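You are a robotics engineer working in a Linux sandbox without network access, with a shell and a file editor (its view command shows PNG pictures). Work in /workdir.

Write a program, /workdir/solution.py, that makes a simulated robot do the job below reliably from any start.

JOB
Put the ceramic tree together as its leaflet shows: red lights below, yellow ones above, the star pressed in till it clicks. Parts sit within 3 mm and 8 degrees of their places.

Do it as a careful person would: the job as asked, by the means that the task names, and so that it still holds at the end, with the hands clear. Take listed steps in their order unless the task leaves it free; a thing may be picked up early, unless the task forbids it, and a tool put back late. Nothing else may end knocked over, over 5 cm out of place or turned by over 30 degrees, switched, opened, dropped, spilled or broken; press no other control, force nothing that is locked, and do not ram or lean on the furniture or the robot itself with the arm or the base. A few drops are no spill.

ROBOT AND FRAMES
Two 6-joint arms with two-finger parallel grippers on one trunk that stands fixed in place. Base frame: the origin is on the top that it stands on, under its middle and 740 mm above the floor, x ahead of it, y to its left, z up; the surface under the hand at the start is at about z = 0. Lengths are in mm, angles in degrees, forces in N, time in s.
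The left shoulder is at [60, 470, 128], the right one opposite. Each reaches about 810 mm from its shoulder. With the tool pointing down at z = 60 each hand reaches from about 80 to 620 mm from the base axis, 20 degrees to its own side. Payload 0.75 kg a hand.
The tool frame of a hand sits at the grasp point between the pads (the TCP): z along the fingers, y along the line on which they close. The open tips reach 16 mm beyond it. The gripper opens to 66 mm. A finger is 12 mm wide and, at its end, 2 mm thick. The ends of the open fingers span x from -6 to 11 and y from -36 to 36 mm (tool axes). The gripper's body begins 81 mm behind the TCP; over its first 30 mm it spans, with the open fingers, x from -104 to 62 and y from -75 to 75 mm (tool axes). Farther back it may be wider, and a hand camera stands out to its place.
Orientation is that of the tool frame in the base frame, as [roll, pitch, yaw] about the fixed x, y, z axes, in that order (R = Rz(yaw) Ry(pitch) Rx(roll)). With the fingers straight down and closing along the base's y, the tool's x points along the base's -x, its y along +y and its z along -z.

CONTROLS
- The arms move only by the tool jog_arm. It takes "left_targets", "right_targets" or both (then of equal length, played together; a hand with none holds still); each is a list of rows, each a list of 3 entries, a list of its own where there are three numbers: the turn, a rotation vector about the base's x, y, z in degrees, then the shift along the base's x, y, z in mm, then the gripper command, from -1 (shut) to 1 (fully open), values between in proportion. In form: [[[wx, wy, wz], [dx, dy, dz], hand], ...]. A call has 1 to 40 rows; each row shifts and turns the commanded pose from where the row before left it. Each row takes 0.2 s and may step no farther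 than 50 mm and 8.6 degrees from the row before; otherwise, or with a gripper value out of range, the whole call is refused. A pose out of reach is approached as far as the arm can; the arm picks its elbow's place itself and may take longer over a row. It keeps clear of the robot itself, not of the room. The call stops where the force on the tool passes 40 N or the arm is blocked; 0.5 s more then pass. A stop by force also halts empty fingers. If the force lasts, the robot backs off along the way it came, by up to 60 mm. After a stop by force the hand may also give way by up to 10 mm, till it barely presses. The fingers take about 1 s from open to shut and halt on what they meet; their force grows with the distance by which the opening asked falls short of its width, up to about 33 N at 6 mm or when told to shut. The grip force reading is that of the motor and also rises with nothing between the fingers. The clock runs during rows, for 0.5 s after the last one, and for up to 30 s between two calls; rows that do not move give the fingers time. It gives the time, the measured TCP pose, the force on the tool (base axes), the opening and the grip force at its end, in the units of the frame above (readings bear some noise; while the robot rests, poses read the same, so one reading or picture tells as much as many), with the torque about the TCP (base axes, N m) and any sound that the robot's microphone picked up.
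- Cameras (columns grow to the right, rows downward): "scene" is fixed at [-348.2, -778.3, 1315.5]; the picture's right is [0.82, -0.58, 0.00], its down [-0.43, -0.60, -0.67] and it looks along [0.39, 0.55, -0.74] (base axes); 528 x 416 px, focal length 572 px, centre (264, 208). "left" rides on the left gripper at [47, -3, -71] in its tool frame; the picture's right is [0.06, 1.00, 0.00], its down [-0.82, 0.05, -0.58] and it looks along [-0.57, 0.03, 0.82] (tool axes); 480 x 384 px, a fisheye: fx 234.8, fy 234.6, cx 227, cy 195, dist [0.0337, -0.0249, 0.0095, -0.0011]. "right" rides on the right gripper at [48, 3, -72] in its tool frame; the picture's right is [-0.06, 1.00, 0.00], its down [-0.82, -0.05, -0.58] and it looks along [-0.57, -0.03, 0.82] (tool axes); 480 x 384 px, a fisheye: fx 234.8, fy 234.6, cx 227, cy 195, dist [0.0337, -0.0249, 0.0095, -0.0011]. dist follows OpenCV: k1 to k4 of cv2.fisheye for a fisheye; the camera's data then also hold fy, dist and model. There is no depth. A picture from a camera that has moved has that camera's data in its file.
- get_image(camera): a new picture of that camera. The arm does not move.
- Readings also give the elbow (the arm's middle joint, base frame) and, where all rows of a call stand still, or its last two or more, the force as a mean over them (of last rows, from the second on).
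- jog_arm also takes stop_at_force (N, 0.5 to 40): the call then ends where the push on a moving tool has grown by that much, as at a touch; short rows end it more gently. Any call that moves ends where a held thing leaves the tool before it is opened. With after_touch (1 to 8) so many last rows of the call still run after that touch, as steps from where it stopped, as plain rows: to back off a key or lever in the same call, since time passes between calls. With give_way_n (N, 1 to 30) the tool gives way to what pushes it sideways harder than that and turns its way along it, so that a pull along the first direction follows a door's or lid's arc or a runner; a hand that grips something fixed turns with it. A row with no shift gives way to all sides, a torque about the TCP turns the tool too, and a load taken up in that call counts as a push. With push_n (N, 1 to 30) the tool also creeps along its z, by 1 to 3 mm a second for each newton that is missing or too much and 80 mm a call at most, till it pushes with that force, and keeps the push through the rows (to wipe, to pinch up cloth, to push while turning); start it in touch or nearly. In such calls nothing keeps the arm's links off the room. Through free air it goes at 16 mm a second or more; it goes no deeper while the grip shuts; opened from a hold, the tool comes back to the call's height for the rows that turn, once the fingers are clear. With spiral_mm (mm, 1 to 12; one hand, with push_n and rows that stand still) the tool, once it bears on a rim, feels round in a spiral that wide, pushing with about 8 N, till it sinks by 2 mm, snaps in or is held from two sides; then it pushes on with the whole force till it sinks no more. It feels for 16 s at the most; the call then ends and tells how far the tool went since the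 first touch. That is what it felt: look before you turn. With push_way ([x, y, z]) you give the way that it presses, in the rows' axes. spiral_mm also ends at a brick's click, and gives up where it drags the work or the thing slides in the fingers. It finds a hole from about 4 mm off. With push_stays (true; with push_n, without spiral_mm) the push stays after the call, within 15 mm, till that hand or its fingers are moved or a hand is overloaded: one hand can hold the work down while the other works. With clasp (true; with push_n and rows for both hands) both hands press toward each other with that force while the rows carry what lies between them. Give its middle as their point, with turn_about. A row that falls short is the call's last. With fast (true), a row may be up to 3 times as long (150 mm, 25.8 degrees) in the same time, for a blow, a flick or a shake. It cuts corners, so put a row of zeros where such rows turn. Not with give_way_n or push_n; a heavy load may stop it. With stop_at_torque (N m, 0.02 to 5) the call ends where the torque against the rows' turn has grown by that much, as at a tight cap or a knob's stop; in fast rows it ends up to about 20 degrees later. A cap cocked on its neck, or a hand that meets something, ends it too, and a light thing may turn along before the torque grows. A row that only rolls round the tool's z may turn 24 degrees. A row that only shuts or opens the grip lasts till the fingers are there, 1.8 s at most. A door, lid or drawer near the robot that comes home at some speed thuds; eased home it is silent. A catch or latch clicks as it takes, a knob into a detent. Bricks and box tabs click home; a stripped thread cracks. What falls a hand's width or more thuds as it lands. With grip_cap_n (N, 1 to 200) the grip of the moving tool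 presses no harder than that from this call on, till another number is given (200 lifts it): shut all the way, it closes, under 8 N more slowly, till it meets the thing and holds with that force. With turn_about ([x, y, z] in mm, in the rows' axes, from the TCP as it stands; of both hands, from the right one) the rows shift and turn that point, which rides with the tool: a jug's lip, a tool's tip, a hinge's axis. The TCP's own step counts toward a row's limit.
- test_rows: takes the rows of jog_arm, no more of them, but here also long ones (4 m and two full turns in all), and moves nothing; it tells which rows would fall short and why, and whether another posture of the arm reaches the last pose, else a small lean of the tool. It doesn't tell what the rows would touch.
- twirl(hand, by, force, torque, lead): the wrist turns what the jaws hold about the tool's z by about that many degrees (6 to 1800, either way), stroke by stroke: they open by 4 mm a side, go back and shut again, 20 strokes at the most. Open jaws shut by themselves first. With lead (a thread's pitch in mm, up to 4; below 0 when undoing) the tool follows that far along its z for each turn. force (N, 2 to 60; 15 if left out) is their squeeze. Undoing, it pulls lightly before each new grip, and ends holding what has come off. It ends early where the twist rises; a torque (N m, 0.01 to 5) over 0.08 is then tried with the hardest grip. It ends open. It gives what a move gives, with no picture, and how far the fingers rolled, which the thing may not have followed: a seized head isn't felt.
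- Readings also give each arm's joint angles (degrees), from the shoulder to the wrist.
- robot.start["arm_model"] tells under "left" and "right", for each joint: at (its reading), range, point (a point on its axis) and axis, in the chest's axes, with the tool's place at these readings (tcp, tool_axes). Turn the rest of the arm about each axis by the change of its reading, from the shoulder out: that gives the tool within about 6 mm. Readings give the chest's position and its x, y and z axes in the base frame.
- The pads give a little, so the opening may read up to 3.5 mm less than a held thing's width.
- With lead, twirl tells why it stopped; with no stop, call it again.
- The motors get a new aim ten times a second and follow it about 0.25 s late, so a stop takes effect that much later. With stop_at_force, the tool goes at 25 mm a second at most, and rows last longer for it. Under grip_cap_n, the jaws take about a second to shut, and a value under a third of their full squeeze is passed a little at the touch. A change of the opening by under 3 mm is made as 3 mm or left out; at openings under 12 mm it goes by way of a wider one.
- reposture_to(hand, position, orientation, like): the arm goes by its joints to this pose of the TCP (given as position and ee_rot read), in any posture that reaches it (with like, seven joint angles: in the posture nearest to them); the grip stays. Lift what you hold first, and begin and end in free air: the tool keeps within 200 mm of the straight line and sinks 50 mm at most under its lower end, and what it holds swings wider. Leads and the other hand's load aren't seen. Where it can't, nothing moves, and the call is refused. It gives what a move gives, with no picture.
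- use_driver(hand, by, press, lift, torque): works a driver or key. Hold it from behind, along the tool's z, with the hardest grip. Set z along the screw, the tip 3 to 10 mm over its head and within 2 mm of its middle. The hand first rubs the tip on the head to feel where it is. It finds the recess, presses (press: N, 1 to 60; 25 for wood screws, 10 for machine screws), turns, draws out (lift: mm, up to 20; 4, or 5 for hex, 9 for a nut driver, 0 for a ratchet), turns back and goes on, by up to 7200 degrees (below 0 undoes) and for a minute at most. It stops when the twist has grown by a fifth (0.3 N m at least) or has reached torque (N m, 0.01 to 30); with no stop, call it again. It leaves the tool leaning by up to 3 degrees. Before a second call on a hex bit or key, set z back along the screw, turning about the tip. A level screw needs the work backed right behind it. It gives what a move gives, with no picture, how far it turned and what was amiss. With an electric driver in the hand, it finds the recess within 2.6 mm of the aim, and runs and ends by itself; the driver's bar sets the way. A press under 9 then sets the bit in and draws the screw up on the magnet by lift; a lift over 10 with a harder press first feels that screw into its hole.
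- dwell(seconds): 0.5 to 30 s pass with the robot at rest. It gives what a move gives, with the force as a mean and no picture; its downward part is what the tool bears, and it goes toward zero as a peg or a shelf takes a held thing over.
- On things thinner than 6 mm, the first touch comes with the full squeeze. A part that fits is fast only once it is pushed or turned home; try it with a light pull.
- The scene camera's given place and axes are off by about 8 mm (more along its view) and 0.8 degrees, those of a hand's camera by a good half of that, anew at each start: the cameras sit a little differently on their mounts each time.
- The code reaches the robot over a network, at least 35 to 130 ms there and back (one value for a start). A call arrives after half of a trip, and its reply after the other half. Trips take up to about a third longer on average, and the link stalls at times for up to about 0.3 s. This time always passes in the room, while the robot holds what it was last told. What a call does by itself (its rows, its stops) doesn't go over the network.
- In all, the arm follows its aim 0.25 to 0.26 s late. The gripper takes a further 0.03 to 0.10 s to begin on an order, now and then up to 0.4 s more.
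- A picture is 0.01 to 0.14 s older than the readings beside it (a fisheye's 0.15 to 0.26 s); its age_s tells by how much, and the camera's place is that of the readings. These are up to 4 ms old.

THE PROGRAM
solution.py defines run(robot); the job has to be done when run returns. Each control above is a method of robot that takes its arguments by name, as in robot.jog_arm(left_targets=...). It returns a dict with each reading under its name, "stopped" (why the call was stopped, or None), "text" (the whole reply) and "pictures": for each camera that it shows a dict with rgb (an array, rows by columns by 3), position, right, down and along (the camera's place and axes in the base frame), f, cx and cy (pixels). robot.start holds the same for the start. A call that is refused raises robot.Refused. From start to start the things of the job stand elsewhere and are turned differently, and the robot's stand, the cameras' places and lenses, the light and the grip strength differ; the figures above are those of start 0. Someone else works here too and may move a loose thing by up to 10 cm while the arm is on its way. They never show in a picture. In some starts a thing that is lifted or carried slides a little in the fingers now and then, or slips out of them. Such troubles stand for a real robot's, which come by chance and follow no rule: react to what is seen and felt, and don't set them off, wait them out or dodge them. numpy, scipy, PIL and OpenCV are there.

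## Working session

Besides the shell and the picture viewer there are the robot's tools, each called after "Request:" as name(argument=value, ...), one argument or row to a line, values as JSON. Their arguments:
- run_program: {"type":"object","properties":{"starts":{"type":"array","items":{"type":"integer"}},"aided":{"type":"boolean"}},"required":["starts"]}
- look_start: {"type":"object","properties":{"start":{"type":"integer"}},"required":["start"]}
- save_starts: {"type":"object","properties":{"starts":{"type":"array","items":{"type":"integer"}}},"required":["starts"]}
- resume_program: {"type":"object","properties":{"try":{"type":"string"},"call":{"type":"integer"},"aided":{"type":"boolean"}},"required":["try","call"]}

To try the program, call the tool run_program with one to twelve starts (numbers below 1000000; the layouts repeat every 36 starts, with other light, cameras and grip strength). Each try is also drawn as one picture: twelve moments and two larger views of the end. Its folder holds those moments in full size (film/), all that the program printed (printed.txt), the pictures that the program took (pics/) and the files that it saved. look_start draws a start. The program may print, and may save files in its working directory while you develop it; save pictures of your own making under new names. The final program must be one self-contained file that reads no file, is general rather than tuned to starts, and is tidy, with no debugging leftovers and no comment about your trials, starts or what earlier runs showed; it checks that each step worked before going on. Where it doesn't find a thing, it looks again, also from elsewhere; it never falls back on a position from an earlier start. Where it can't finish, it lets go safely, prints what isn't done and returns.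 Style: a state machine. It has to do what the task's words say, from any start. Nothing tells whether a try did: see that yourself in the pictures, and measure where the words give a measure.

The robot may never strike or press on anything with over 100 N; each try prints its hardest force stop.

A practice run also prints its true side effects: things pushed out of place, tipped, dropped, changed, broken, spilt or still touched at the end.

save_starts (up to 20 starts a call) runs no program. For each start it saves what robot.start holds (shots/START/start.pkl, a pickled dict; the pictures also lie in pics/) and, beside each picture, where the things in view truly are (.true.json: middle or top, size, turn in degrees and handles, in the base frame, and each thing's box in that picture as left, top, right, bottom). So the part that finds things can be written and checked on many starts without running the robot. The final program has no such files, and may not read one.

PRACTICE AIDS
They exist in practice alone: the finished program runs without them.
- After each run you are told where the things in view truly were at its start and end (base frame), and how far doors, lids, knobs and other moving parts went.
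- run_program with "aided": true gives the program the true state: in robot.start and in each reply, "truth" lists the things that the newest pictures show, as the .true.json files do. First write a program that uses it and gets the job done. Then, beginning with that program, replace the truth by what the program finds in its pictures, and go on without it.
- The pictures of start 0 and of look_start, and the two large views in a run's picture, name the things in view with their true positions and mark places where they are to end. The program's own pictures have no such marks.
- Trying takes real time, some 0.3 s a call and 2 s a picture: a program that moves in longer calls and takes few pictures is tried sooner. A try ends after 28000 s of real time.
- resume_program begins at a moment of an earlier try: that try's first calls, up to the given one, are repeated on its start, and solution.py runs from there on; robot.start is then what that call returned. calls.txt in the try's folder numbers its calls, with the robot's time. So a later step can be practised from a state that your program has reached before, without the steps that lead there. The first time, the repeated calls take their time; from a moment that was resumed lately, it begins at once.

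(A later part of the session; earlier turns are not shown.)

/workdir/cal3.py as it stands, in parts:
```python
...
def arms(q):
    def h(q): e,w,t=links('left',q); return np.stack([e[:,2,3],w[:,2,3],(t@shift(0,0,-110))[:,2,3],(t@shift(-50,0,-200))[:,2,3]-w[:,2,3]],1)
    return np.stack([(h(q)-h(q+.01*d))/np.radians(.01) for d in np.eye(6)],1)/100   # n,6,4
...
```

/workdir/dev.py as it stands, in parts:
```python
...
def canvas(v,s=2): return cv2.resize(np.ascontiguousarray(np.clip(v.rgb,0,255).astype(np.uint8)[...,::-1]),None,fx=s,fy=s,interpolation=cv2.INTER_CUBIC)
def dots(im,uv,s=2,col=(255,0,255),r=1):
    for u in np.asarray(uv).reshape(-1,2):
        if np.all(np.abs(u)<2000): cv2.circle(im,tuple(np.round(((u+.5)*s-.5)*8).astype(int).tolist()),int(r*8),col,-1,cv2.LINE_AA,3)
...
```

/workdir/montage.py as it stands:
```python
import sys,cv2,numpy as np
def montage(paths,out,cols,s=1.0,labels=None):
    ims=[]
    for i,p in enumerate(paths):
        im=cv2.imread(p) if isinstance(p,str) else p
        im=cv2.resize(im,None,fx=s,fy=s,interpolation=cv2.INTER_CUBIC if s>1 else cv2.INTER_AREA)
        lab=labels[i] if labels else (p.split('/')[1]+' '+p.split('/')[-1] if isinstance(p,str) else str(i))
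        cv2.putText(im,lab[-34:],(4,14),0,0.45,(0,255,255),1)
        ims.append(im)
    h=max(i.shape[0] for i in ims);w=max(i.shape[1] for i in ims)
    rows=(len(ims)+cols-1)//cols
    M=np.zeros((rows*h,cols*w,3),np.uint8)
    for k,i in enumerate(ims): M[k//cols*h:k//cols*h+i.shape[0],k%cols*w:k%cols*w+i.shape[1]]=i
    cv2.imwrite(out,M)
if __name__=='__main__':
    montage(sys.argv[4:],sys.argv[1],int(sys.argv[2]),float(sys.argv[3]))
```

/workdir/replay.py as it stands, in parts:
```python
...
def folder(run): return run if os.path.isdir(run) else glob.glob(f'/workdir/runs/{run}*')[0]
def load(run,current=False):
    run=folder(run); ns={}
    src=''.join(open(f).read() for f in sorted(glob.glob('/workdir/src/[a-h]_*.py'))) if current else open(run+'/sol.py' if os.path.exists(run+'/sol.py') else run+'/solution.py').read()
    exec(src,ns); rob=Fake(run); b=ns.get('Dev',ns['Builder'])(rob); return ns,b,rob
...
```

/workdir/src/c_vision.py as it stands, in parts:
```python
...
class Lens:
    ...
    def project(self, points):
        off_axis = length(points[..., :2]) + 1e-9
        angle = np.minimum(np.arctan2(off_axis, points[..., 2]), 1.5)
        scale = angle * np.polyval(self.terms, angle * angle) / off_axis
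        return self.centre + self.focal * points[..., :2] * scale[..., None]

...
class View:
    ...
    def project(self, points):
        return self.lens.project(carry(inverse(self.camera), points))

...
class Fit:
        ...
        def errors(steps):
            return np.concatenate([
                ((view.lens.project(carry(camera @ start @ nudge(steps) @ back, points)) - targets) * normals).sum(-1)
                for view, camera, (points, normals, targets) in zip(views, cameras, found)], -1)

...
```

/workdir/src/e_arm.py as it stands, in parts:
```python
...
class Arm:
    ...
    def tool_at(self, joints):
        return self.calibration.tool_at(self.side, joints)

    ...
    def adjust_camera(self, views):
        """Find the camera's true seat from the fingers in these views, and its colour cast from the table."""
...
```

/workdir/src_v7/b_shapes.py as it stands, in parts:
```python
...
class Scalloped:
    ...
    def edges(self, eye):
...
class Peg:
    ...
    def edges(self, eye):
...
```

```bash
cd /workdir && export OMP_NUM_THREADS=1 OPENBLAS_NUM_THREADS=1 && cat > pv.py <<'E'
"""rebuild the survey of a run from its pics/"""
import json,glob,sys,os,pickle,numpy as np,cv2
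from replay import *
def source():
    ns={}; exec(''.join(l for f in sorted(glob.glob('/workdir/src/[a-h]_*.py')) for l in open(f) if 'NOTES.' not in l),ns); return ns
def pic(f):
    p=json.load(open(f[:-4]+'.json')); p['rgb']=cv2.imread(f)[...,::-1].copy(); return p
def cam(p):
    from scipy.spatial.transform import Rotation
    c=np.eye(4); c[:3,3]=p['position']; c[:3,:3]=Rotation.from_matrix(np.c_[p['right'],p['down'],p['along']]).as_matrix(); return c
class R:
    class Refused(Exception): pass
def rebuild(ns,run,like):
    """like: a recorded run with the same start"""
    rob=R(); rob.start=pickle.load(open(folder(like)+'/rec.pkl','rb'))[0]
    b=ns['Builder'](rob); given={s:a.mount.copy() for s,a in b.arms.items()}
    def view(f,opening=66.0):
        side='left' if 'left' in os.path.basename(f) else 'right'; p=pic(f); arm=b.arms[side]
        arm.joints=ns['backward'](side,cam(p)@np.linalg.inv(given[side])); arm.opening=opening
        return ns['View'](arm,p['rgb'])
    files=[f for f in sorted(glob.glob(folder(run)+'/pics/*.png')) if not os.path.basename(f).startswith('000')]
    views=[view(f) for f in files[:10]]
    for s,a in b.arms.items(): a.adjust_camera([v for v in views if v.arm is a])
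    return b,views,files,view,given
if __name__=='__main__':
    ns=source()
    for run,like in zip(sys.argv[1::2],sys.argv[2::2]):
        b,views,files,view,given=rebuild(ns,run,like)
        old=b.calibration.add_sighting
        def add(side,joints,index,in_tool,info):
            k=[i for i,v in enumerate(views) if v.joints is joints][0]
            P=b.calibration.tool_at(side,joints)@in_tool
            print('  view',k,side,'landmark',index,P[:3,3].round(1),'lean %.1f'%ns['lean'](P),'yaw %.1f'%ns['heading'](P[:,0])); old(side,joints,index,in_tool,info)
        b.calibration.add_sighting=add
        print(run); out=ns['calibrate'](b.calibration,views)
        for s,a in b.arms.items(): print(s,'mount',ns['twist'](np.linalg.inv(given[s])@a.mount).round(1),'errors',b.calibration.errors[s].round(1))
        print({k.name:v[:2,3].round(1).tolist() for k,v in out.items()})
E
python3 pv.py 038_start210 039_start210 039_start210 039_start210
```

```text
038_start210
  view 0 left landmark 0 [227.9 208.4   9.2] lean 3.6 yaw 0.2
  view 0 left landmark 1 [324.7 493.7  33.1] lean 2.5 yaw -1.4
  view 0 left landmark 2 [438.6  44.9  28.9] lean 1.5 yaw 9.6
  view 0 left landmark 3 [488.1 284.7  27.9] lean 0.5 yaw 14.5
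  view 1 left landmark 3 [493.7 295.1  28.6] lean 1.1 yaw 15.4
  view 2 left landmark 0 [230.8 198.9  19.5] lean 2.0 yaw 2.3
  view 2 left landmark 2 [437.5  35.5  28.8] lean 2.0 yaw 11.6
  view 3 left landmark 0 [249.2 212.3  17.1] lean 0.6 yaw 3.1
  view 3 left landmark 1 [314.3 478.2  24.4] lean 0.6 yaw 1.2
  view 3 left landmark 2 [449.1  50.6  24.1] lean 0.5 yaw 12.2
  view 4 left landmark 0 [243.3 213.5  22.1] lean 0.3 yaw 3.1
  view 4 left landmark 1 [312.3 480.2  25.8] lean 0.6 yaw 1.1
  view 4 left landmark 2 [445.5  51.2  27.1] lean 0.6 yaw 12.2
  view 5 left landmark 3 [494.9 295.4  28.6] lean 0.4 yaw 16.6
  view 6 right landmark 0 [245.8 197.1  20.9] lean 1.7 yaw -0.3
  view 6 right landmark 2 [442.7  48.4  27. ] lean 1.2 yaw 12.2
  view 6 right landmark 3 [488.2 288.8  22.5] lean 3.9 yaw 17.0
  view 7 right landmark 0 [238.7 208.   23. ] lean 0.2 yaw 2.7
  view 8 right landmark 2 [441.1  45.   26.9] lean 0.6 yaw 11.4
  view 8 right landmark 3 [488.4 286.5  26.3] lean 1.9 yaw 15.9
  view 9 right landmark 0 [237.2 209.   21. ] lean 0.4 yaw 2.0
  view 9 right landmark 2 [440.5  45.   25.4] lean 0.6 yaw 11.3
left mount [ 4.  -0.4  0.4 -0.3 -0.4  1.6] errors [-0.8 -0.6  2.2  0.3  0.6 -0.5 -0.3 -1.8  3.5  1.5 -2.   3.8 -2.3 -2.   0.8  0.7]
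right mount [-0.8  3.6  3.4  0.1  0.  -0.1] errors [ 0.8  0.6 -1.  -0.   0.   0.2  0.2 -0.6  0.2 -0.7 -1.3  0.3  0.1  0.3  0.   0. ]
{'large tier': [310.1, 476.9], 'small tier': [492.4, 289.7], 'base': [238.1, 210.0], 'medium tier': [441.5, 46.3]}
039_start210
  view 0 left landmark 0 [218.5 198.6  22. ] lean 4.2 yaw 1.7
  view 0 left landmark 1 [311.  469.5  23.9] lean 0.5 yaw 30.2
  view 0 left landmark 2 [442.6  40.5  28.5] lean 1.3 yaw 11.2
  view 0 left landmark 3 [485.9 281.7  27.8] lean 0.5 yaw 15.9
  view 1 left landmark 3 [487.5 286.1  25.3] lean 0.8 yaw 16.2
  view 2 left landmark 0 [238.6 207.1  19.6] lean 1.1 yaw 3.1
  view 2 left landmark 2 [445.   48.1  26. ] lean 1.0 yaw 12.6
  view 3 left landmark 0 [239.9 208.7  21.2] lean 0.4 yaw 3.0
  view 3 left landmark 1 [309.4 478.8  23.3] lean 0.8 yaw 31.4
  view 3 left landmark 2 [446.5  50.6  25.1] lean 0.6 yaw 12.4
  view 4 left landmark 0 [241.2 210.7  20.4] lean 0.6 yaw 3.1
  view 4 left landmark 1 [310.4 479.   24.6] lean 0.3 yaw 31.4
  view 4 left landmark 2 [447.3  49.9  23.3] lean 1.3 yaw 12.3
  view 5 left landmark 3 [490.3 294.   26.7] lean 0.6 yaw 16.7
  view 6 right landmark 0 [246.  197.6  19.9] lean 1.9 yaw -0.6
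  view 6 right landmark 2 [443.7  48.6  28.1] lean 1.5 yaw 12.5
  view 6 right landmark 3 [486.3 284.7  26.1] lean 2.1 yaw 17.4
  view 7 right landmark 0 [235.1 206.   21. ] lean 1.0 yaw 3.0
  view 8 right landmark 2 [438.5  44.1  25. ] lean 0.2 yaw 11.5
  view 8 right landmark 3 [486.8 285.5  23.2] lean 3.0 yaw 16.1
  view 9 right landmark 0 [235.3 207.6  20.8] lean 0.4 yaw 2.3
  view 9 right landmark 1 [308.3 465.6  32.9] lean 2.4 yaw 30.6
  view 9 right landmark 2 [439.4  44.6  24.1] lean 0.1 yaw 11.7
left mount [ -1.    4.3 -13.4   0.2   0.1   0. ] errors [-1.5 -0.1 -0.8  0.2  0.3 -0.9 -0.3  0.1  3.5 -0.1 -0.8 -0.2  0.2  0.1  0.1 -0. ]
right mount [-0.7  3.7  3.4  0.1 -0.  -0. ] errors [ 1.5  0.1 -0.1  0.   0.4  0.4  0.  -0.2  0.2 -0.7 -1.4  0.2  0.  -0.  -0.  -0. ]
{'large tier': [308.9, 475.0], 'small tier': [487.0, 285.6], 'base': [235.4, 208.4], 'medium tier': [438.8, 44.4]}
```

```bash
cd /workdir && export OMP_NUM_THREADS=1 OPENBLAS_NUM_THREADS=1 && (python3 pv.py 038_start200 039_start200 039_start200 039_start200 > tmp/o1.txt & python3 pv.py 038_start201 039_start201 039_start201 039_start201 > tmp/o2.txt; wait); cat tmp/o1.txt; grep -v '  view' tmp/o2.txt
```

```text
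038_start200
  view 0 left landmark 0 [290.  377.4  18.6] lean 0.8 yaw -6.0
  view 0 left landmark 1 [403.  161.4  27.3] lean 1.2 yaw 11.6
  view 1 left landmark 1 [399.2 158.2  22.9] lean 0.5 yaw 11.4
  view 1 left landmark 2 [425.  525.2  27.6] lean 1.4 yaw 18.2
  view 2 left landmark 1 [400.3 159.7  24.9] lean 0.3 yaw 10.0
  view 3 left landmark 0 [289.9 382.5  19.3] lean 0.7 yaw -7.8
  view 3 left landmark 1 [400.5 159.7  24.8] lean 0.4 yaw 10.1
  view 4 left landmark 0 [291.5 382.3  19.1] lean 0.5 yaw -7.8
  view 4 left landmark 1 [400.8 158.2  23.4] lean 0.7 yaw 10.2
  view 4 left landmark 2 [427.1 526.3  29.2] lean 0.2 yaw 18.4
  view 5 left landmark 1 [400.9 158.7  26. ] lean 0.6 yaw 10.1
  view 5 left landmark 2 [429.2 527.3  25.6] lean 0.7 yaw 18.7
  view 6 right landmark 1 [396.5 150.5  18.1] lean 1.2 yaw 10.2
  view 7 right landmark 1 [403.6 155.3  22.1] lean 1.6 yaw 10.4
  view 8 right landmark 1 [403.1 158.5  27.4] lean 1.0 yaw 10.2
  view 9 right landmark 0 [294.5 381.5  21.9] lean 1.8 yaw -6.8
  view 9 right landmark 1 [404.6 159.8  24.4] lean 0.7 yaw 10.2
left mount [ -4.8   0.6 -11.5   0.2   0.   -0.4] errors [ 2.2  0.4  0.1 -0.1  0.2  0.3  0.   0.1 -0.1  0.6  1.7 -0.7  0.3 -0.3  0.  -0.2]
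right mount [-1.3  0.7 11.6 -0.5 -0.5  0.1] errors [-2.2 -0.4 -0.  -0.   0.4  0.4  0.2 -0.2 -0.6 -1.8  0.2  0.4  0.1  0.1 -0.   0. ]
{'small tier': [431.3, 529.7], 'base': [295.2, 384.0], 'medium tier': [404.4, 160.2]}
039_start200
  view 0 left landmark 0 [290.1 377.3  18.5] lean 0.9 yaw -6.2
  view 0 left landmark 1 [403.2 161.5  27.2] lean 1.3 yaw 11.7
  view 1 left landmark 1 [399.2 158.4  23.1] lean 0.3 yaw 11.5
  view 1 left landmark 2 [425.1 525.3  27.8] lean 1.0 yaw 18.0
  view 2 left landmark 1 [400.4 160.5  24.6] lean 0.3 yaw 10.1
  view 3 left landmark 0 [289.4 382.6  19.3] lean 0.9 yaw -7.7
  view 3 left landmark 1 [400.8 159.6  24.7] lean 0.7 yaw 10.1
  view 4 left landmark 0 [291.9 382.7  18.6] lean 0.5 yaw -7.7
  view 4 left landmark 3 [180.  657.5  27.4] lean 0.2 yaw 2.6
  view 4 left landmark 1 [401.3 158.2  23. ] lean 0.8 yaw 10.2
  view 4 left landmark 2 [426.8 526.3  29.8] lean 0.2 yaw 18.6
  view 5 left landmark 1 [400.6 159.   25.2] lean 0.2 yaw 10.3
  view 5 left landmark 2 [429.  527.6  24.7] lean 0.9 yaw 18.6
  view 6 right landmark 1 [397.  151.   17.7] lean 0.9 yaw 10.0
  view 6 right landmark 4 [403.8 174.   36. ] lean 4.4 yaw 20.1
  view 7 right landmark 1 [404.2 156.5  21.3] lean 1.1 yaw 10.4
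  view 8 right landmark 1 [403.7 160.5  25.3] lean 0.7 yaw 10.2
  view 9 right landmark 0 [293.9 382.6  20.6] lean 1.5 yaw -7.0
  view 9 right landmark 1 [405.3 160.9  23.7] lean 0.5 yaw 10.4
left mount [ -4.8   0.6 -11.5   0.2   0.   -0.4] errors [ 2.2  0.1 -0.1 -0.1  0.2  0.3  0.1  0.  -0.1  0.8  1.7 -0.7  0.4 -0.1  0.  -0.2]
right mount [-1.3  0.7 11.6 -0.5 -0.5  0.1] errors [-2.2 -0.1  0.  -0.   0.3  0.3  0.2 -0.2 -0.6 -1.9  0.1  0.4  0.1  0.1 -0.1  0. ]
{'large tier': [180.5, 657.9], 'small tier': [431.0, 530.1], 'base': [295.3, 384.0], 'medium tier': [404.9, 160.5]}
038_start201
left mount [-0.4 -3.6  4.1  0.  -0.2  0.2] errors [ 1.2  1.  -0.2  0.1 -0.3  0.1  0.   0.5  0.5  2.1  4.2  0.2  0.6 -0.  -0.1  0. ]
right mount [-2.7 -1.1 -2.7  0.4 -0.1  0. ] errors [-1.2 -1.  -0.7 -0.   0.3  0.3  0.1 -0.4  0.6  0.4 -0.3  0.3  0.7  0.1 -0.1  0. ]
{'large tier': [281.0, 372.8], 'base': [168.8, 139.4], 'small tier': [487.4, 255.0], 'medium tier': [423.4, 11.5]}
039_start201
left mount [-0.3 -3.6  4.1  0.  -0.3  0.3] errors [ 1.4  0.8 -0.3  0.1 -0.2  0.  -0.1  0.5  0.5  2.1  4.1  0.2  0.6  0.1 -0.1  0. ]
right mount [-2.7 -1.1 -2.7  0.4 -0.1  0. ] errors [-1.4 -0.8 -0.5  0.   0.5  0.4 -0.  -0.3  0.4  0.4 -0.2  0.3  0.6  0.2  0.   0. ]
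{'large tier': [281.0, 372.4], 'base': [168.5, 139.3], 'small tier': [487.2, 254.5], 'medium tier': [423.1, 11.3]}
```

```bash
cd /workdir && ls runs/038_start201/pics | grep png | tail -56 | tr '\n' ' '; cat montage.py; python3 - <<'E'
import glob,cv2,numpy as np,json
fs=sorted(glob.glob('runs/038_start201/pics/*.png'))[-44:]
ims=[]
for f in fs[:20]:
    im=cv2.imread(f); p=json.load(open(f[:-4]+'.json'))
    im=np.ascontiguousarray(im[20:320,70:390]); cv2.putText(im,f.split('/')[-1][:-4]+' '+str(np.round(p['position']).astype(int).tolist()),(3,14),0,0.45,(255,255,255),1); ims.append(im)
cv2.imwrite('tmp/a.png',np.vstack([np.hstack(ims[i:i+5]) for i in range(0,20,5)]))
E
```

```text
383_left.png 386_left.png 395_left.png 397_left.png 399_left.png 403_left.png 406_right.png 408_right.png 419_right.png 422_right.png 425_right.png 433_right.png 435_right.png 438_right.png 443_right.png 448_left.png 450_left.png 453_left.png 456_left.png 459_left.png 469_left.png 472_left.png 474_left.png 493_left.png 498_right.png 501_right.png 511_right.png 522_left.png 526_right.png 528_right.png 541_right.png 543_right.png 557_left.png 559_left.png 575_right.png 580_left.png 584_right.png 586_right.png 601_left.png 603_left.png 618_left.png 620_left.png 640_right.png 642_right.png 654_right.png 656_right.png 663_left.png 665_left.png 681_right.png 683_right.png 697_right.png 699_right.png 713_right.png 715_right.png 730_left.png 732_left.png import sys,cv2,numpy as np
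def montage(paths,out,cols,s=1.0,labels=None):
    ims=[]
    for i,p in enumerate(paths):
        im=cv2.imread(p) if isinstance(p,str) else p
        im=cv2.resize(im,None,fx=s,fy=s,interpolation=cv2.INTER_CUBIC if s>1 else cv2.INTER_AREA)
        lab=labels[i] if labels else (p.split('/')[1]+' '+p.split('/')[-1] if isinstance(p,str) else str(i))
        cv2.putText(im,lab[-34:],(4,14),0,0.45,(0,255,255),1)
        ims.append(im)
    h=max(i.shape[0] for i in ims);w=max(i.shape[1] for i in ims)
    rows=(len(ims)+cols-1)//cols
    M=np.zeros((rows*h,cols*w,3),np.uint8)
    for k,i in enumerate(ims): M[k//cols*h:k//cols*h+i.shape[0],k%cols*w:k%cols*w+i.shape[1]]=i
    cv2.imwrite(out,M)
if __name__=='__main__':
    montage(sys.argv[4:],sys.argv[1],int(sys.argv[2]),float(sys.argv[3]))
```

View /workdir/tmp/a.png

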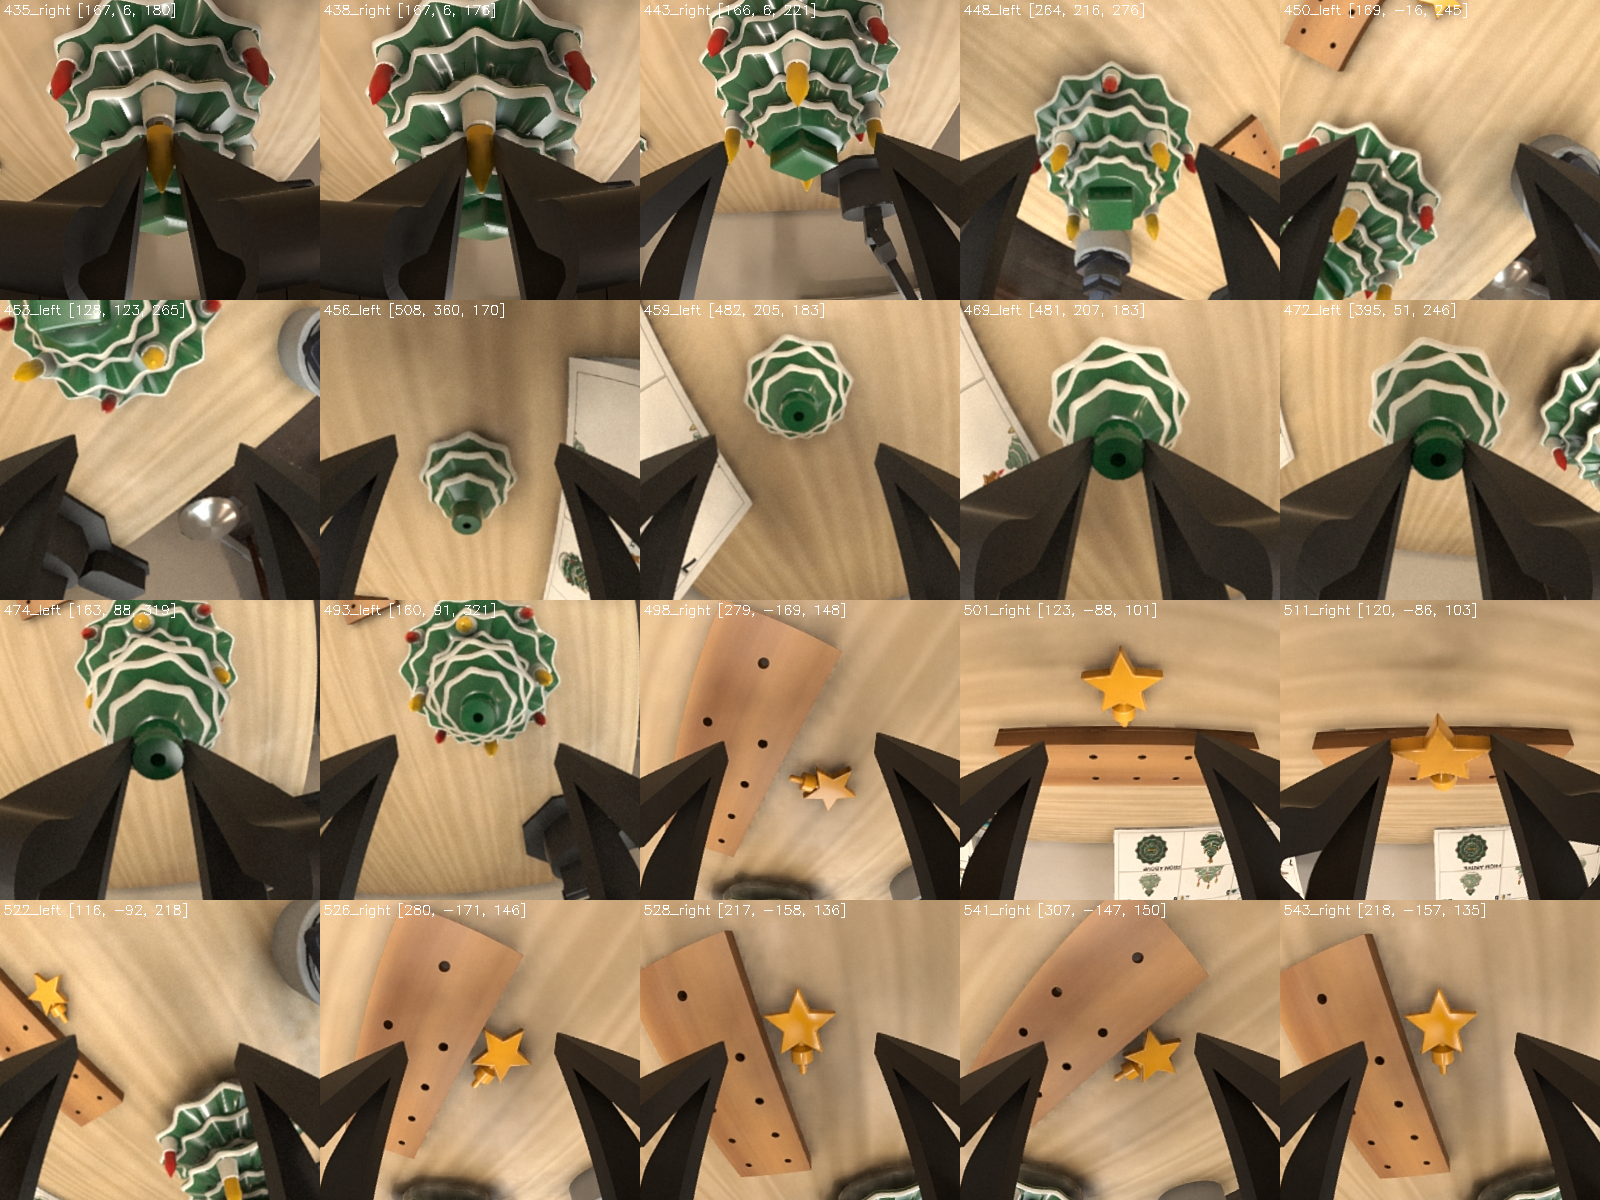

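```bash
cd /workdir && export OMP_NUM_THREADS=1 OPENBLAS_NUM_THREADS=1 && ls shots | wc -l && cat > mf1.py <<'E'
"""per-view finger fits of the surveys"""
from pv import *
import time
ns=source()
def survey(run):
    d=folder(run); files=sorted(glob.glob(d+'/pics/*.png')); files=[f for f in files if 'scene' not in f]
    return files
def arms_for(start):
    rob=R(); rob.start=start; return ns['Builder'](rob)
if __name__=='__main__':
  k=int(sys.argv[1])
  runs=[r for r in sorted(os.listdir('runs')) if r[:3] in('034','035','036','037','038','039')][k::2]
  st=pickle.load(open('runs/039_start200/rec.pkl','rb'))[0]
  for run in runs:
    files=survey(run)[2:12]; b=arms_for(st); out=run
    for side,arm in b.arms.items():
        fs=[f for f in files if side in os.path.basename(f)]; given=arm.mount.copy(); views=[]
        for f in fs:
            p=pic(f); arm.joints=ns['backward'](side,cam(p)@np.linalg.inv(given)); arm.opening=66.0; views.append(ns['View'](arm,p['rgb']))
        fits=[ns['Fit'](v,ns['Fingers'](66.0),v.tool,(4,4,6,.4,.4,.4),(24,16,10,6,3,2),arm.lens.dark_corners) for v in views]
        best=ns['best_of'](fits); t=ns['twist'](np.linalg.inv(given)@np.linalg.inv(best.in_camera))
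        out+=f' | {t[:3].round(0).astype(int).tolist()} '+' '.join(f'{int(f.quality*100)}' for f in fits)
    print(out,flush=True)
E
(python3 mf1.py 0 > tmp/o1.txt & python3 mf1.py 1 > tmp/o2.txt; wait); sort tmp/o1.txt tmp/o2.txt | sed 's/_start/:/; s/, /,/g'
```

```text
36
034:108 | [3,-2,-6] 91 91 81 66 91 93 | [-1,1,3] 74 87 91 83
034:109 | [0,2,-7] 90 87 73 72 90 91 | [-1,2,-1] 70 81 88 82
034:110 | [-5,2,6] 95 92 79 76 91 95 | [1,1,6] 71 93 95 87
034:111 | [1,4,0] 86 89 81 71 88 89 | [2,7,4] 69 84 92 82
034:112 | [5,-1,0] 91 88 80 69 89 91 | [-3,2,-1] 73 92 93 86
034:113 | [-3,-3,8] 93 96 86 77 93 96 | [0,-3,-4] 68 91 91 82
034:114 | [3,-5,2] 95 95 80 68 94 92 | [-1,1,-3] 71 88 92 85
034:115 | [-5,-4,-1] 88 87 80 68 87 90 | [-2,5,12] 28 88 87 22
034:116 | [-1,5,-3] 86 91 76 83 91 92 | [-1,1,3] 71 87 91 86
035:117 | [-4,4,-10] 92 92 46 46 86 92 | [1,1,2] 75 89 90 86
035:118 | [1,0,-1] 88 88 75 73 91 89 | [-2,0,7] 76 95 96 92
035:119 | [0,0,-8] 90 90 72 75 92 90 | [1,-2,5] 73 90 93 83
035:120 | [3,2,-2] 91 90 79 68 89 93 | [-4,4,13] 27 32 87 25
035:121 | [-7,4,-10] 41 87 82 73 90 91 | [3,-1,2] 70 87 93 82
035:122 | [3,-3,-3] 93 93 78 68 92 92 | [1,-1,3] 70 94 93 87
035:123 | [4,-3,7] 89 93 75 71 93 93 | [8,4,-11] 53 44 73 82
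035:124 | [0,0,-5] 90 90 72 72 92 90 | [1,0,-4] 65 86 91 83
035:125 | [-4,1,9] 94 93 78 78 91 91 | [0,5,-3] 73 87 92 86
036:126 | [-3,-1,4] 96 93 76 75 95 94 | [-4,-1,2] 66 90 91 84
036:127 | [-2,2,-12] 87 90 45 43 91 88 | [3,0,0] 73 89 91 87
036:128 | [0,-3,6] 95 91 79 74 96 96 | [-3,6,8] 74 88 91 87
036:129 | [1,0,-8] 88 92 83 76 92 93 | [-3,4,6] 41 89 95 85
036:130 | [5,-4,7] 94 93 88 60 88 92 | [0,1,0] 73 90 91 81
036:131 | [-2,2,-8] 92 94 81 77 91 93 | [4,1,-2] 75 87 91 85
036:132 | [-5,-4,-2] 84 88 77 76 87 87 | [-1,0,2] 71 86 94 89
036:133 | [-1,1,7] 93 96 31 81 94 92 | [-2,6,0] 75 85 87 84
036:134 | [1,-1,-9] 90 91 85 72 90 90 | [0,-1,-6] 41 91 91 87
037:135 | [-2,1,-2] 88 91 81 73 88 91 | [0,-2,-2] 65 87 90 78
037:136 | [-2,2,8] 92 93 82 84 93 92 | [-2,-2,5] 50 90 96 83
037:137 | [6,3,5] 86 89 78 81 89 87 | [-3,-3,-1] 68 90 91 85
037:138 | [-4,3,-7] 88 90 82 80 91 91 | [-3,0,-5] 74 86 91 86
037:139 | [-1,-3,3] 88 93 79 72 94 93 | [-3,3,-6] 63 91 91 86
037:140 | [-3,0,4] 95 95 82 79 95 93 | [0,4,-4] 72 82 90 84
037:141 | [4,3,-1] 89 94 80 80 93 93 | [3,3,0] 78 91 93 83
037:142 | [4,0,17] 87 87 36 37 87 89 | [3,1,-5] 51 92 91 82
037:143 | [-3,-6,3] 93 93 78 73 93 89 | [-2,0,1] 66 88 90 80
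038:200 | [-5,1,-11] 88 86 72 75 88 86 | [-1,1,12] 42 91 92 92
038:201 | [0,-4,4] 90 95 76 76 94 95 | [-2,0,-2] 68 90 92 86
038:202 | [4,1,-9] 92 93 73 68 93 92 | [-1,1,-2] 75 91 93 82
038:203 | [3,-2,-3] 88 91 75 70 90 91 | [1,0,2] 78 91 91 87
038:204 | [-2,-1,6] 96 96 87 83 95 96 | [-3,4,-5] 74 85 87 84
038:205 | [1,0,3] 92 92 71 77 91 92 | [1,7,-2] 77 88 88 83
038:206 | [1,-2,-4] 91 88 81 68 90 88 | [2,4,-1] 71 87 87 85
038:207 | [1,6,1] 89 94 88 77 90 93 | [0,2,2] 70 88 93 82
038:208 | [1,2,-7] 88 91 75 73 91 91 | [1,-1,11] 34 90 90 76
038:209 | [-3,1,-1] 86 93 80 78 88 92 | [3,-1,-4] 43 84 85 82
038:210 | [-1,4,-12] 86 45 81 49 90 91 | [-2,4,3] 69 81 92 87
038:211 | [0,-3,-8] 90 90 80 72 90 90 | [-1,5,3] 75 91 88 87
039:200 | [-5,1,-11] 88 87 57 74 88 87 | [-1,1,12] 41 94 88 88
039:201 | [0,-4,4] 90 94 82 76 93 95 | [-2,0,-2] 70 88 92 88
039:210 | [-1,4,-12] 86 50 82 46 92 92 | [-2,4,3] 70 85 90 84
```

```bash
cd /workdir && export OMP_NUM_THREADS=1 OPENBLAS_NUM_THREADS=1 && cat > mf2.py <<'E'
from pv import *
ns=source()
for like in ('039_start210','039_start200'):
    rob=R(); rob.start=pickle.load(open(folder(like)+'/rec.pkl','rb'))[0]; b=ns['Builder'](rob); arm=b.arms['left']; given=arm.mount.copy()
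    print(like,ns['twist'](given).round(2),arm.lens.focal,arm.lens.centre)
    ims=[]
    for f in [f for f in sorted(glob.glob('runs/038_start210/pics/*left.png'))][1:7]:
        p=pic(f); arm.joints=ns['backward']('left',cam(p)@np.linalg.inv(given)); v=ns['View'](arm,p['rgb'])
        fit=ns['Fit'](v,ns['Fingers'](66.0),v.tool,(4,4,6,.4,.4,.4),(24,16,10,6,3,2),arm.lens.dark_corners)
        print('  ',os.path.basename(f),round(fit.quality,2),fit.in_sight,ns['twist'](np.linalg.inv(given)@np.linalg.inv(fit.in_camera)).round(1))
        im=canvas(v,1); P,_=ns['Fingers'](66.0).edges(None); dots(im,arm.lens.project(ns['carry'](fit.in_camera,P)),1); dots(im,arm.lens.project(ns['carry'](np.linalg.inv(given),P)),1,(0,255,0)); ims.append(im)
    if like=='039_start210': cv2.imwrite('tmp/a.png',np.vstack([np.hstack(ims[:3]),np.hstack(ims[3:])]))
E
python3 mf2.py
```

```text
039_start210 [ 46.6   -2.9  -70.14 -28.1  -26.4   83.63] [234.8 234.6] [226.5 194.5]
   004_left.png 0.36 86 [ 2.  -1.  -0.3 -0.8  0.5  1.7]
   006_left.png 0.38 86 [ 2.4 -1.   0.1 -0.6  0.4  1.7]
   009_left.png 0.38 85 [ 3.4 -0.9  0.2 -0.6 -0.2  1.8]
   011_left.png 0.38 85 [ 3.1 -0.8  0.3 -0.6 -0.   1.6]
   015_left.png 0.4 86 [ 2.6 -1.   0.2 -0.7  0.3  1.7]
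   018_left.png 0.45 85 [ 4.  -0.4  0.4 -0.3 -0.4  1.6]
039_start200 [ 47.77  -2.71 -71.64 -28.23 -26.52  83.55] [234.8 234.6] [226.5 194.5]
   004_left.png 0.87 90 [ -1.3   4.4 -11.5   0.4   0.    0.1]
   006_left.png 0.46 90 [ 1.3  2.3 -5.   0.3 -0.4  0.7]
   009_left.png 0.81 90 [ -1.5   4.4 -11.5   0.4   0.1   0.1]
   011_left.png 0.49 89 [ 2.6  1.3 -1.9  0.2 -0.6  1.1]
   015_left.png 0.9 90 [ -1.3   4.3 -11.5   0.4   0.1   0.1]
   018_left.png 0.91 90 [ -1.3   4.4 -11.5   0.4   0.1   0.1]
```

View /workdir/tmp/a.png

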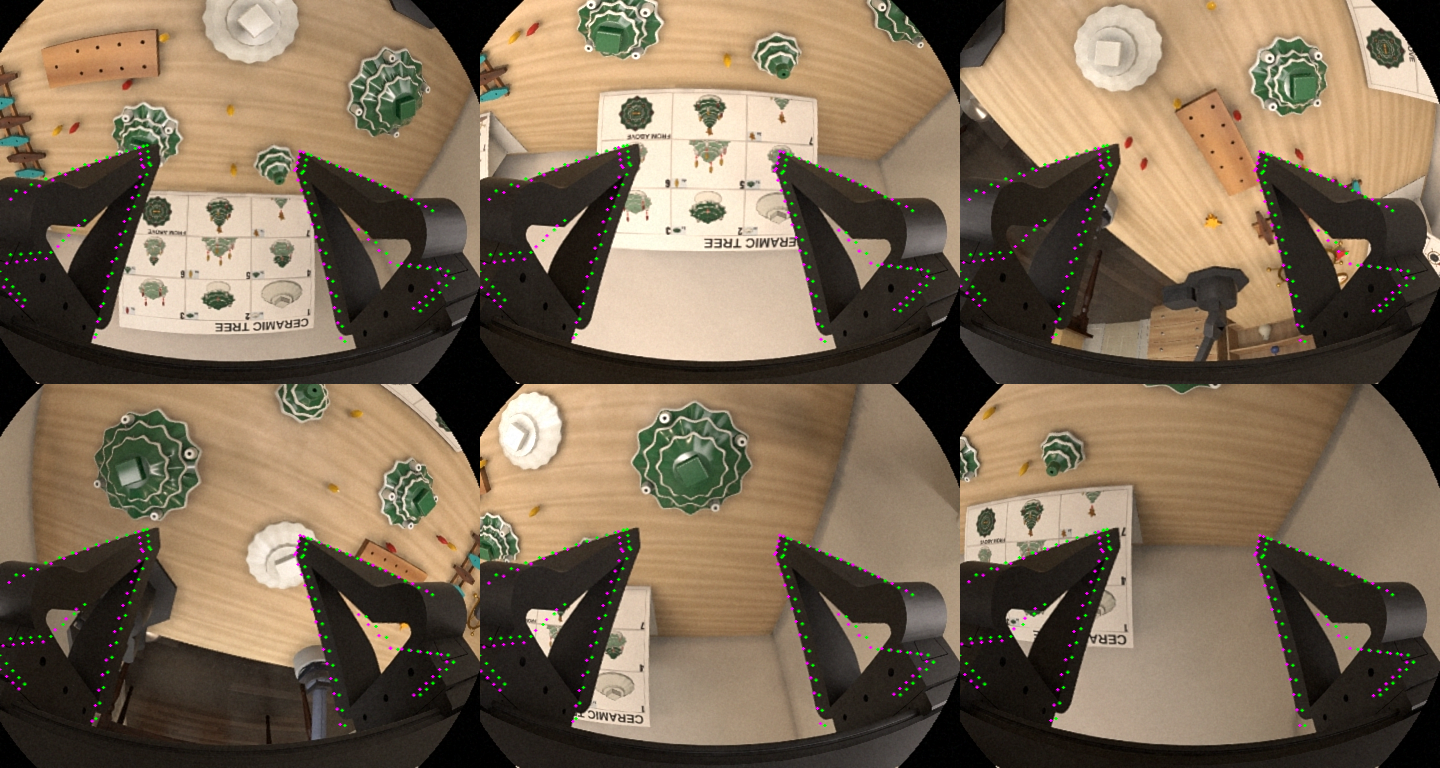

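```bash
cd /workdir && for r in $(ls runs); do if grep -q 'class Dev' runs/$r/solution.py 2>/dev/null; then d=DEV; else d=; fi; n=$(grep -c 'slipped out' runs/$r/printed.txt); if [ "$n" != 0 ] && [ -z "$d" ]; then echo "$r $(grep 'slipped out' runs/$r/printed.txt | sed 's/ has slipped.*//; s/the //' | tr '\n' ',') $(tail -1 runs/$r/printed.txt | cut -c1-30)"; fi; done; echo; for r in $(ls runs); do grep -q 'class Dev' runs/$r/solution.py || grep -l -E 'put together|Not done' runs/$r/printed.txt; done | wc -l; cat x4.py
```

```text
002_start1  
019_start33 star, The tree is put together.
020_start22 small tier,medium tier, The tree is put together.
020_start34 large tier,yellow light,small tier, The tree is put together.
020_start9 small tier, The tree is put together.
023_start27 star, The tree is put together.
027_start11 medium tier, Not done: medium tier not in p
027_start24 medium tier, Not done: medium tier not in p
034_start116 star, The tree is put together.
037_start136 large tier,small tier, The tree is put together.
038_start201 star, Not done: star not in place, s
039_start210 small tier, The tree is put together.

89


class Dev(Builder):
    """lets parts go on purpose, to practise the recovery"""
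    N = {'large tier': 0, 'medium tier': 2, 'small tier': 3, 'star': 2, 'red light': 0, 'yellow light': 0}
    def __init__(s, robot):
        super().__init__(robot); s.rng = np.random.default_rng(int(abs(robot.start['left_position'][0]) * 10)); s.drops = dict(s.N)
    def travel(s, tool):
        arm = s.arm; load = arm.load
        if load and s.drops[load.shape.name] > 0 and s.rng.random() < (0.55 if isinstance(load.shape, Scalloped) else 0.9):
            s.drops[load.shape.name] -= 1
            path = s.planner().way(arm, tool); k = s.rng.integers(len(path) // 4, len(path) + 1)
            if k: arm.follow(path[:k])
            at = (arm.tool @ load.in_hand)[:3, 3]
            arm.set_opening(load.shape.grip.width + 12); arm.set_opening(0)
            raise Trouble(f'dev drop {length((at - s.carrier.pose[:3, 3])[:2]):.0f} off, z {at[2]:.0f}')
        super().travel(tool)
    def inspect(s):
        try: return super().inspect()
        finally:
            p = s.plan.part
            if p.failures: NOTES.append(f'[landed {length((p.pose - s.carrier.pose)[:2, 3]):.0f} off, z {p.pose[2, 3]:.0f} lean {lean(p.pose):.0f} {"" if p in s.room.parts else "LOST"}]')grep: runs/002_start1/printed.txt: No such file or directory
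grep: runs/002_start1/printed.txt: No such file or directory
tail: cannot open 'runs/002_start1/printed.txt' for reading: No such file or directory
grep: runs/002_start1/solution.py: No such file or directory
grep: runs/002_start1/printed.txt: No such file or directory
```

```bash
cd /workdir && cat plan36.py; cat x5.py | head -40; grep -n 'grip' src/*.py | grep -v 'self.grip\|arm.grip' | cut -c1-170
```

```text
from dev import *
import json,time
SH={'tree base':BASE,'large tree tier':LARGE,'medium tree tier':MEDIUM,'small tree tier':SMALL,'red peg light':RED,'yellow peg light':YELLOW,'star':STAR}
class R:
    Refused=ValueError
def things(s):
    T={}
    for f in glob.glob(f'shots/{s}/pics/*.true.json'):
        for t in json.load(open(f))['things']: T[t['name'],tuple(t['centre'])]=t
    return list(T.values())
def build(s,rng):
    r=R(); r.start=pickle.load(open(f'shots/{s}/start.pkl','rb')); b=Builder(r); room=b.room; room.bare[:]=True
    x=CELLS[...,0]; foot=max(560,max(t['centre'][0]+t['size'][0]/2+25 for t in things(s) if t['name'] in SH)); room.bare[x>foot]=False; room.bare[x<-40]=False
    for t in things(s):
        c=t['centre']; n=t['name']
        if n in SH:
            sh=SH[n]
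            if sh is STAR or t['tilt']>45: p=turn(2,rng.uniform(0,360))@sh.lying; p=shift(*(c-carry(p,sh.middle))[:2])@p
            else: p=shift(c[0],c[1],0)@turn(2,t['yaw'])
            room.parts.append(Part(sh,p)); room.parts[-1].squared=True
        elif 'leaflet' not in n:
            a,bb=t['size'][:2]; P=carry(shift(*c)@turn(2,t['yaw']),[(i*a/2,j*bb/2,0) for i in(-1,1) for j in(-1,1)]); f=grow(footprint(P),2); room.bare[f]=False
            if t['size'][2]<30: room.timber[f]=True
    for p in room.parts:
        if isinstance(p.shape,Scalloped): room.wall=max(room.wall,p.pose[1,3]+p.shape.radius+50)
    return b
if __name__=='__main__':
  for s in map(int,sys.argv[1:]):
    b=build(s,np.random.default_rng(s)); out=[]; t0=time.time()
    for st in b.steps:
        b.step=st; L=b.room.loose(st.shape)
        if not L: out.append('-'); continue
        for hop in range(6):
            plans=[p for p in map(b.plan_for,b.in_the_way()) if p.arm]
            pl=min(plans or map(b.plan_for,b.room.loose(st.shape)),key=lambda p:p.cost)
            if pl.arm is None: out.append(st.shape.name[0]+':INF'); break
            b.arm=pl.arm; part=pl.part; tilt=180-lean(part.pose@pl.hold); part.in_hand=inverse(pl.hold); b.arm.load=part; p2=b.plan_for(part)
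            if not p2.direct:
                P=b.planner(); held=(pl.hold[None],np.zeros(1))
                _,_,rest=min((P.relay(b.arm,tk,part,b.seats_for(part),*held) for tk in b.arms.values()),key=lambda o:o[0]); part.pose=rest; part.set_downs+=1
                out.append(f'[{part.shape.name[:3]}{pl.arm.side[0]}{tilt:.0f}/{pl.cost:.0f}]')
            else: out.append(f'{st.shape.name[0]}{"R" if pl.arm.side=="right" else ""}{tilt:.0f}'+(f'/{pl.cost:.0f}' if pl.cost>5.5 else '')); seat=b.best_seat()
            part.in_hand=None; b.arm.load=None
            if p2.direct: break
        pl.part.pose=b.seats()[0]; pl.part.mounted=True
    print(s,' '.join(out),flush=True)


class Dev(Builder):
    """tips the upper tiers over on purpose, and leaves the lights out"""
    def __init__(s, robot):
        super().__init__(robot); s.rng = np.random.default_rng(int(abs(robot.start['left_position'][0]) * 10)); s.todo = {MEDIUM, SMALL}
        s.steps = [st for st in s.steps if st.socket is None]; s.step = s.steps[0]; s.clicked = True
    def deliver(s):
        arm = s.arm; load = arm.load
        if load.shape in s.todo and load.shape is s.step.shape:
            s.todo.remove(load.shape); P = s.planner(); spots = list(P.free_spots(load.shape, (arm,)))[:8]
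            poses = np.array([shift(*sp, 105) @ turn(2, yaw) @ turn(1, 95) @ turn(2, spin) @ shift(z=-20) for sp in spots for yaw in range(0, 360, 30) for spin in range(0, 360, 45)])
            tools = poses @ inverse(load.in_hand); c = P.cost(arm, tools, loaded_hand_points(arm)) + s.rng.uniform(0, 3, len(tools))
            s.travel(tools[c.argmin()]); arm.set_opening(66); arm.jog([], 5); arm.set_opening(0)
            raise Trouble(f'dev drop cost {c.min():.1f}')
        return super().deliver()
    def inspect(s):
        try: return super().inspect()
        finally:
            p = s.plan.part
            if p.failures: NOTES.append(f'[landed {p.pose[:3, 3].round()} lean {lean(p.pose):.0f} head {heading(p.pose[:, 2]):.0f} {"" if p in s.room.parts else "LOST"}]')
src/b_shapes.py:77:    def __init__(self, name, colour, area, pieces, look, middle, lying, spacing, grip, range_error):
src/d_finding.py:253:    grip = tool @ shift(*PADS) @ turn(1, heading(in_hand[[2, 0], 2]))
src/d_finding.py:254:    held = inverse(grip) @ tool @ in_hand
src/d_finding.py:263:            slack, axes = np.multiply(slack, (play, play, 1, 1, 1, 1)), shift(*-grip[:3, 3]) @ grip
src/d_finding.py:264:            best = best_of(Fit(view, shape, grip @ swing @ held @ shift(z=slide), slack, (6, 4, 3, 2), mask, axes)
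src/e_arm.py:35:    """One arm with its gripper and its camera.
src/g_planner.py:45:    grip = part.shape.grip
src/g_planner.py:47:        foot = shift(*carry(part.pose, (0, 0, grip.lying))[:2], 1.5) @ turn(2, heading(part.pose[:, 2]))
src/g_planner.py:50:        foot = part.pose @ shift(z=grip.standing)
src/g_planner.py:51:        yaws = np.arange(0, 360, grip.step)
src/g_planner.py:126:        points = hand_points(shape.grip.width + shape.grip.spare)
src/h_job.py:148:        """Take the part, checking its place from above, the width of the grip and how it hangs in the fingers."""
src/h_job.py:149:        arm, part, grip = self.arm, self.plan.part, self.plan.part.shape.grip
src/h_job.py:155:        arm.set_opening(grip.width + grip.spare)
src/h_job.py:161:        if not -4 < arm.opening - grip.width < 2.5:
src/h_job.py:324:        if arm.load and arm.opening < arm.load.shape.grip.width - 5:
src/h_job.py:467:        arm.set_opening(part.shape.grip.width + part.shape.grip.spare)
src/h_job.py:491:        if load and self.arm.opening < load.shape.grip.width - 5:
```

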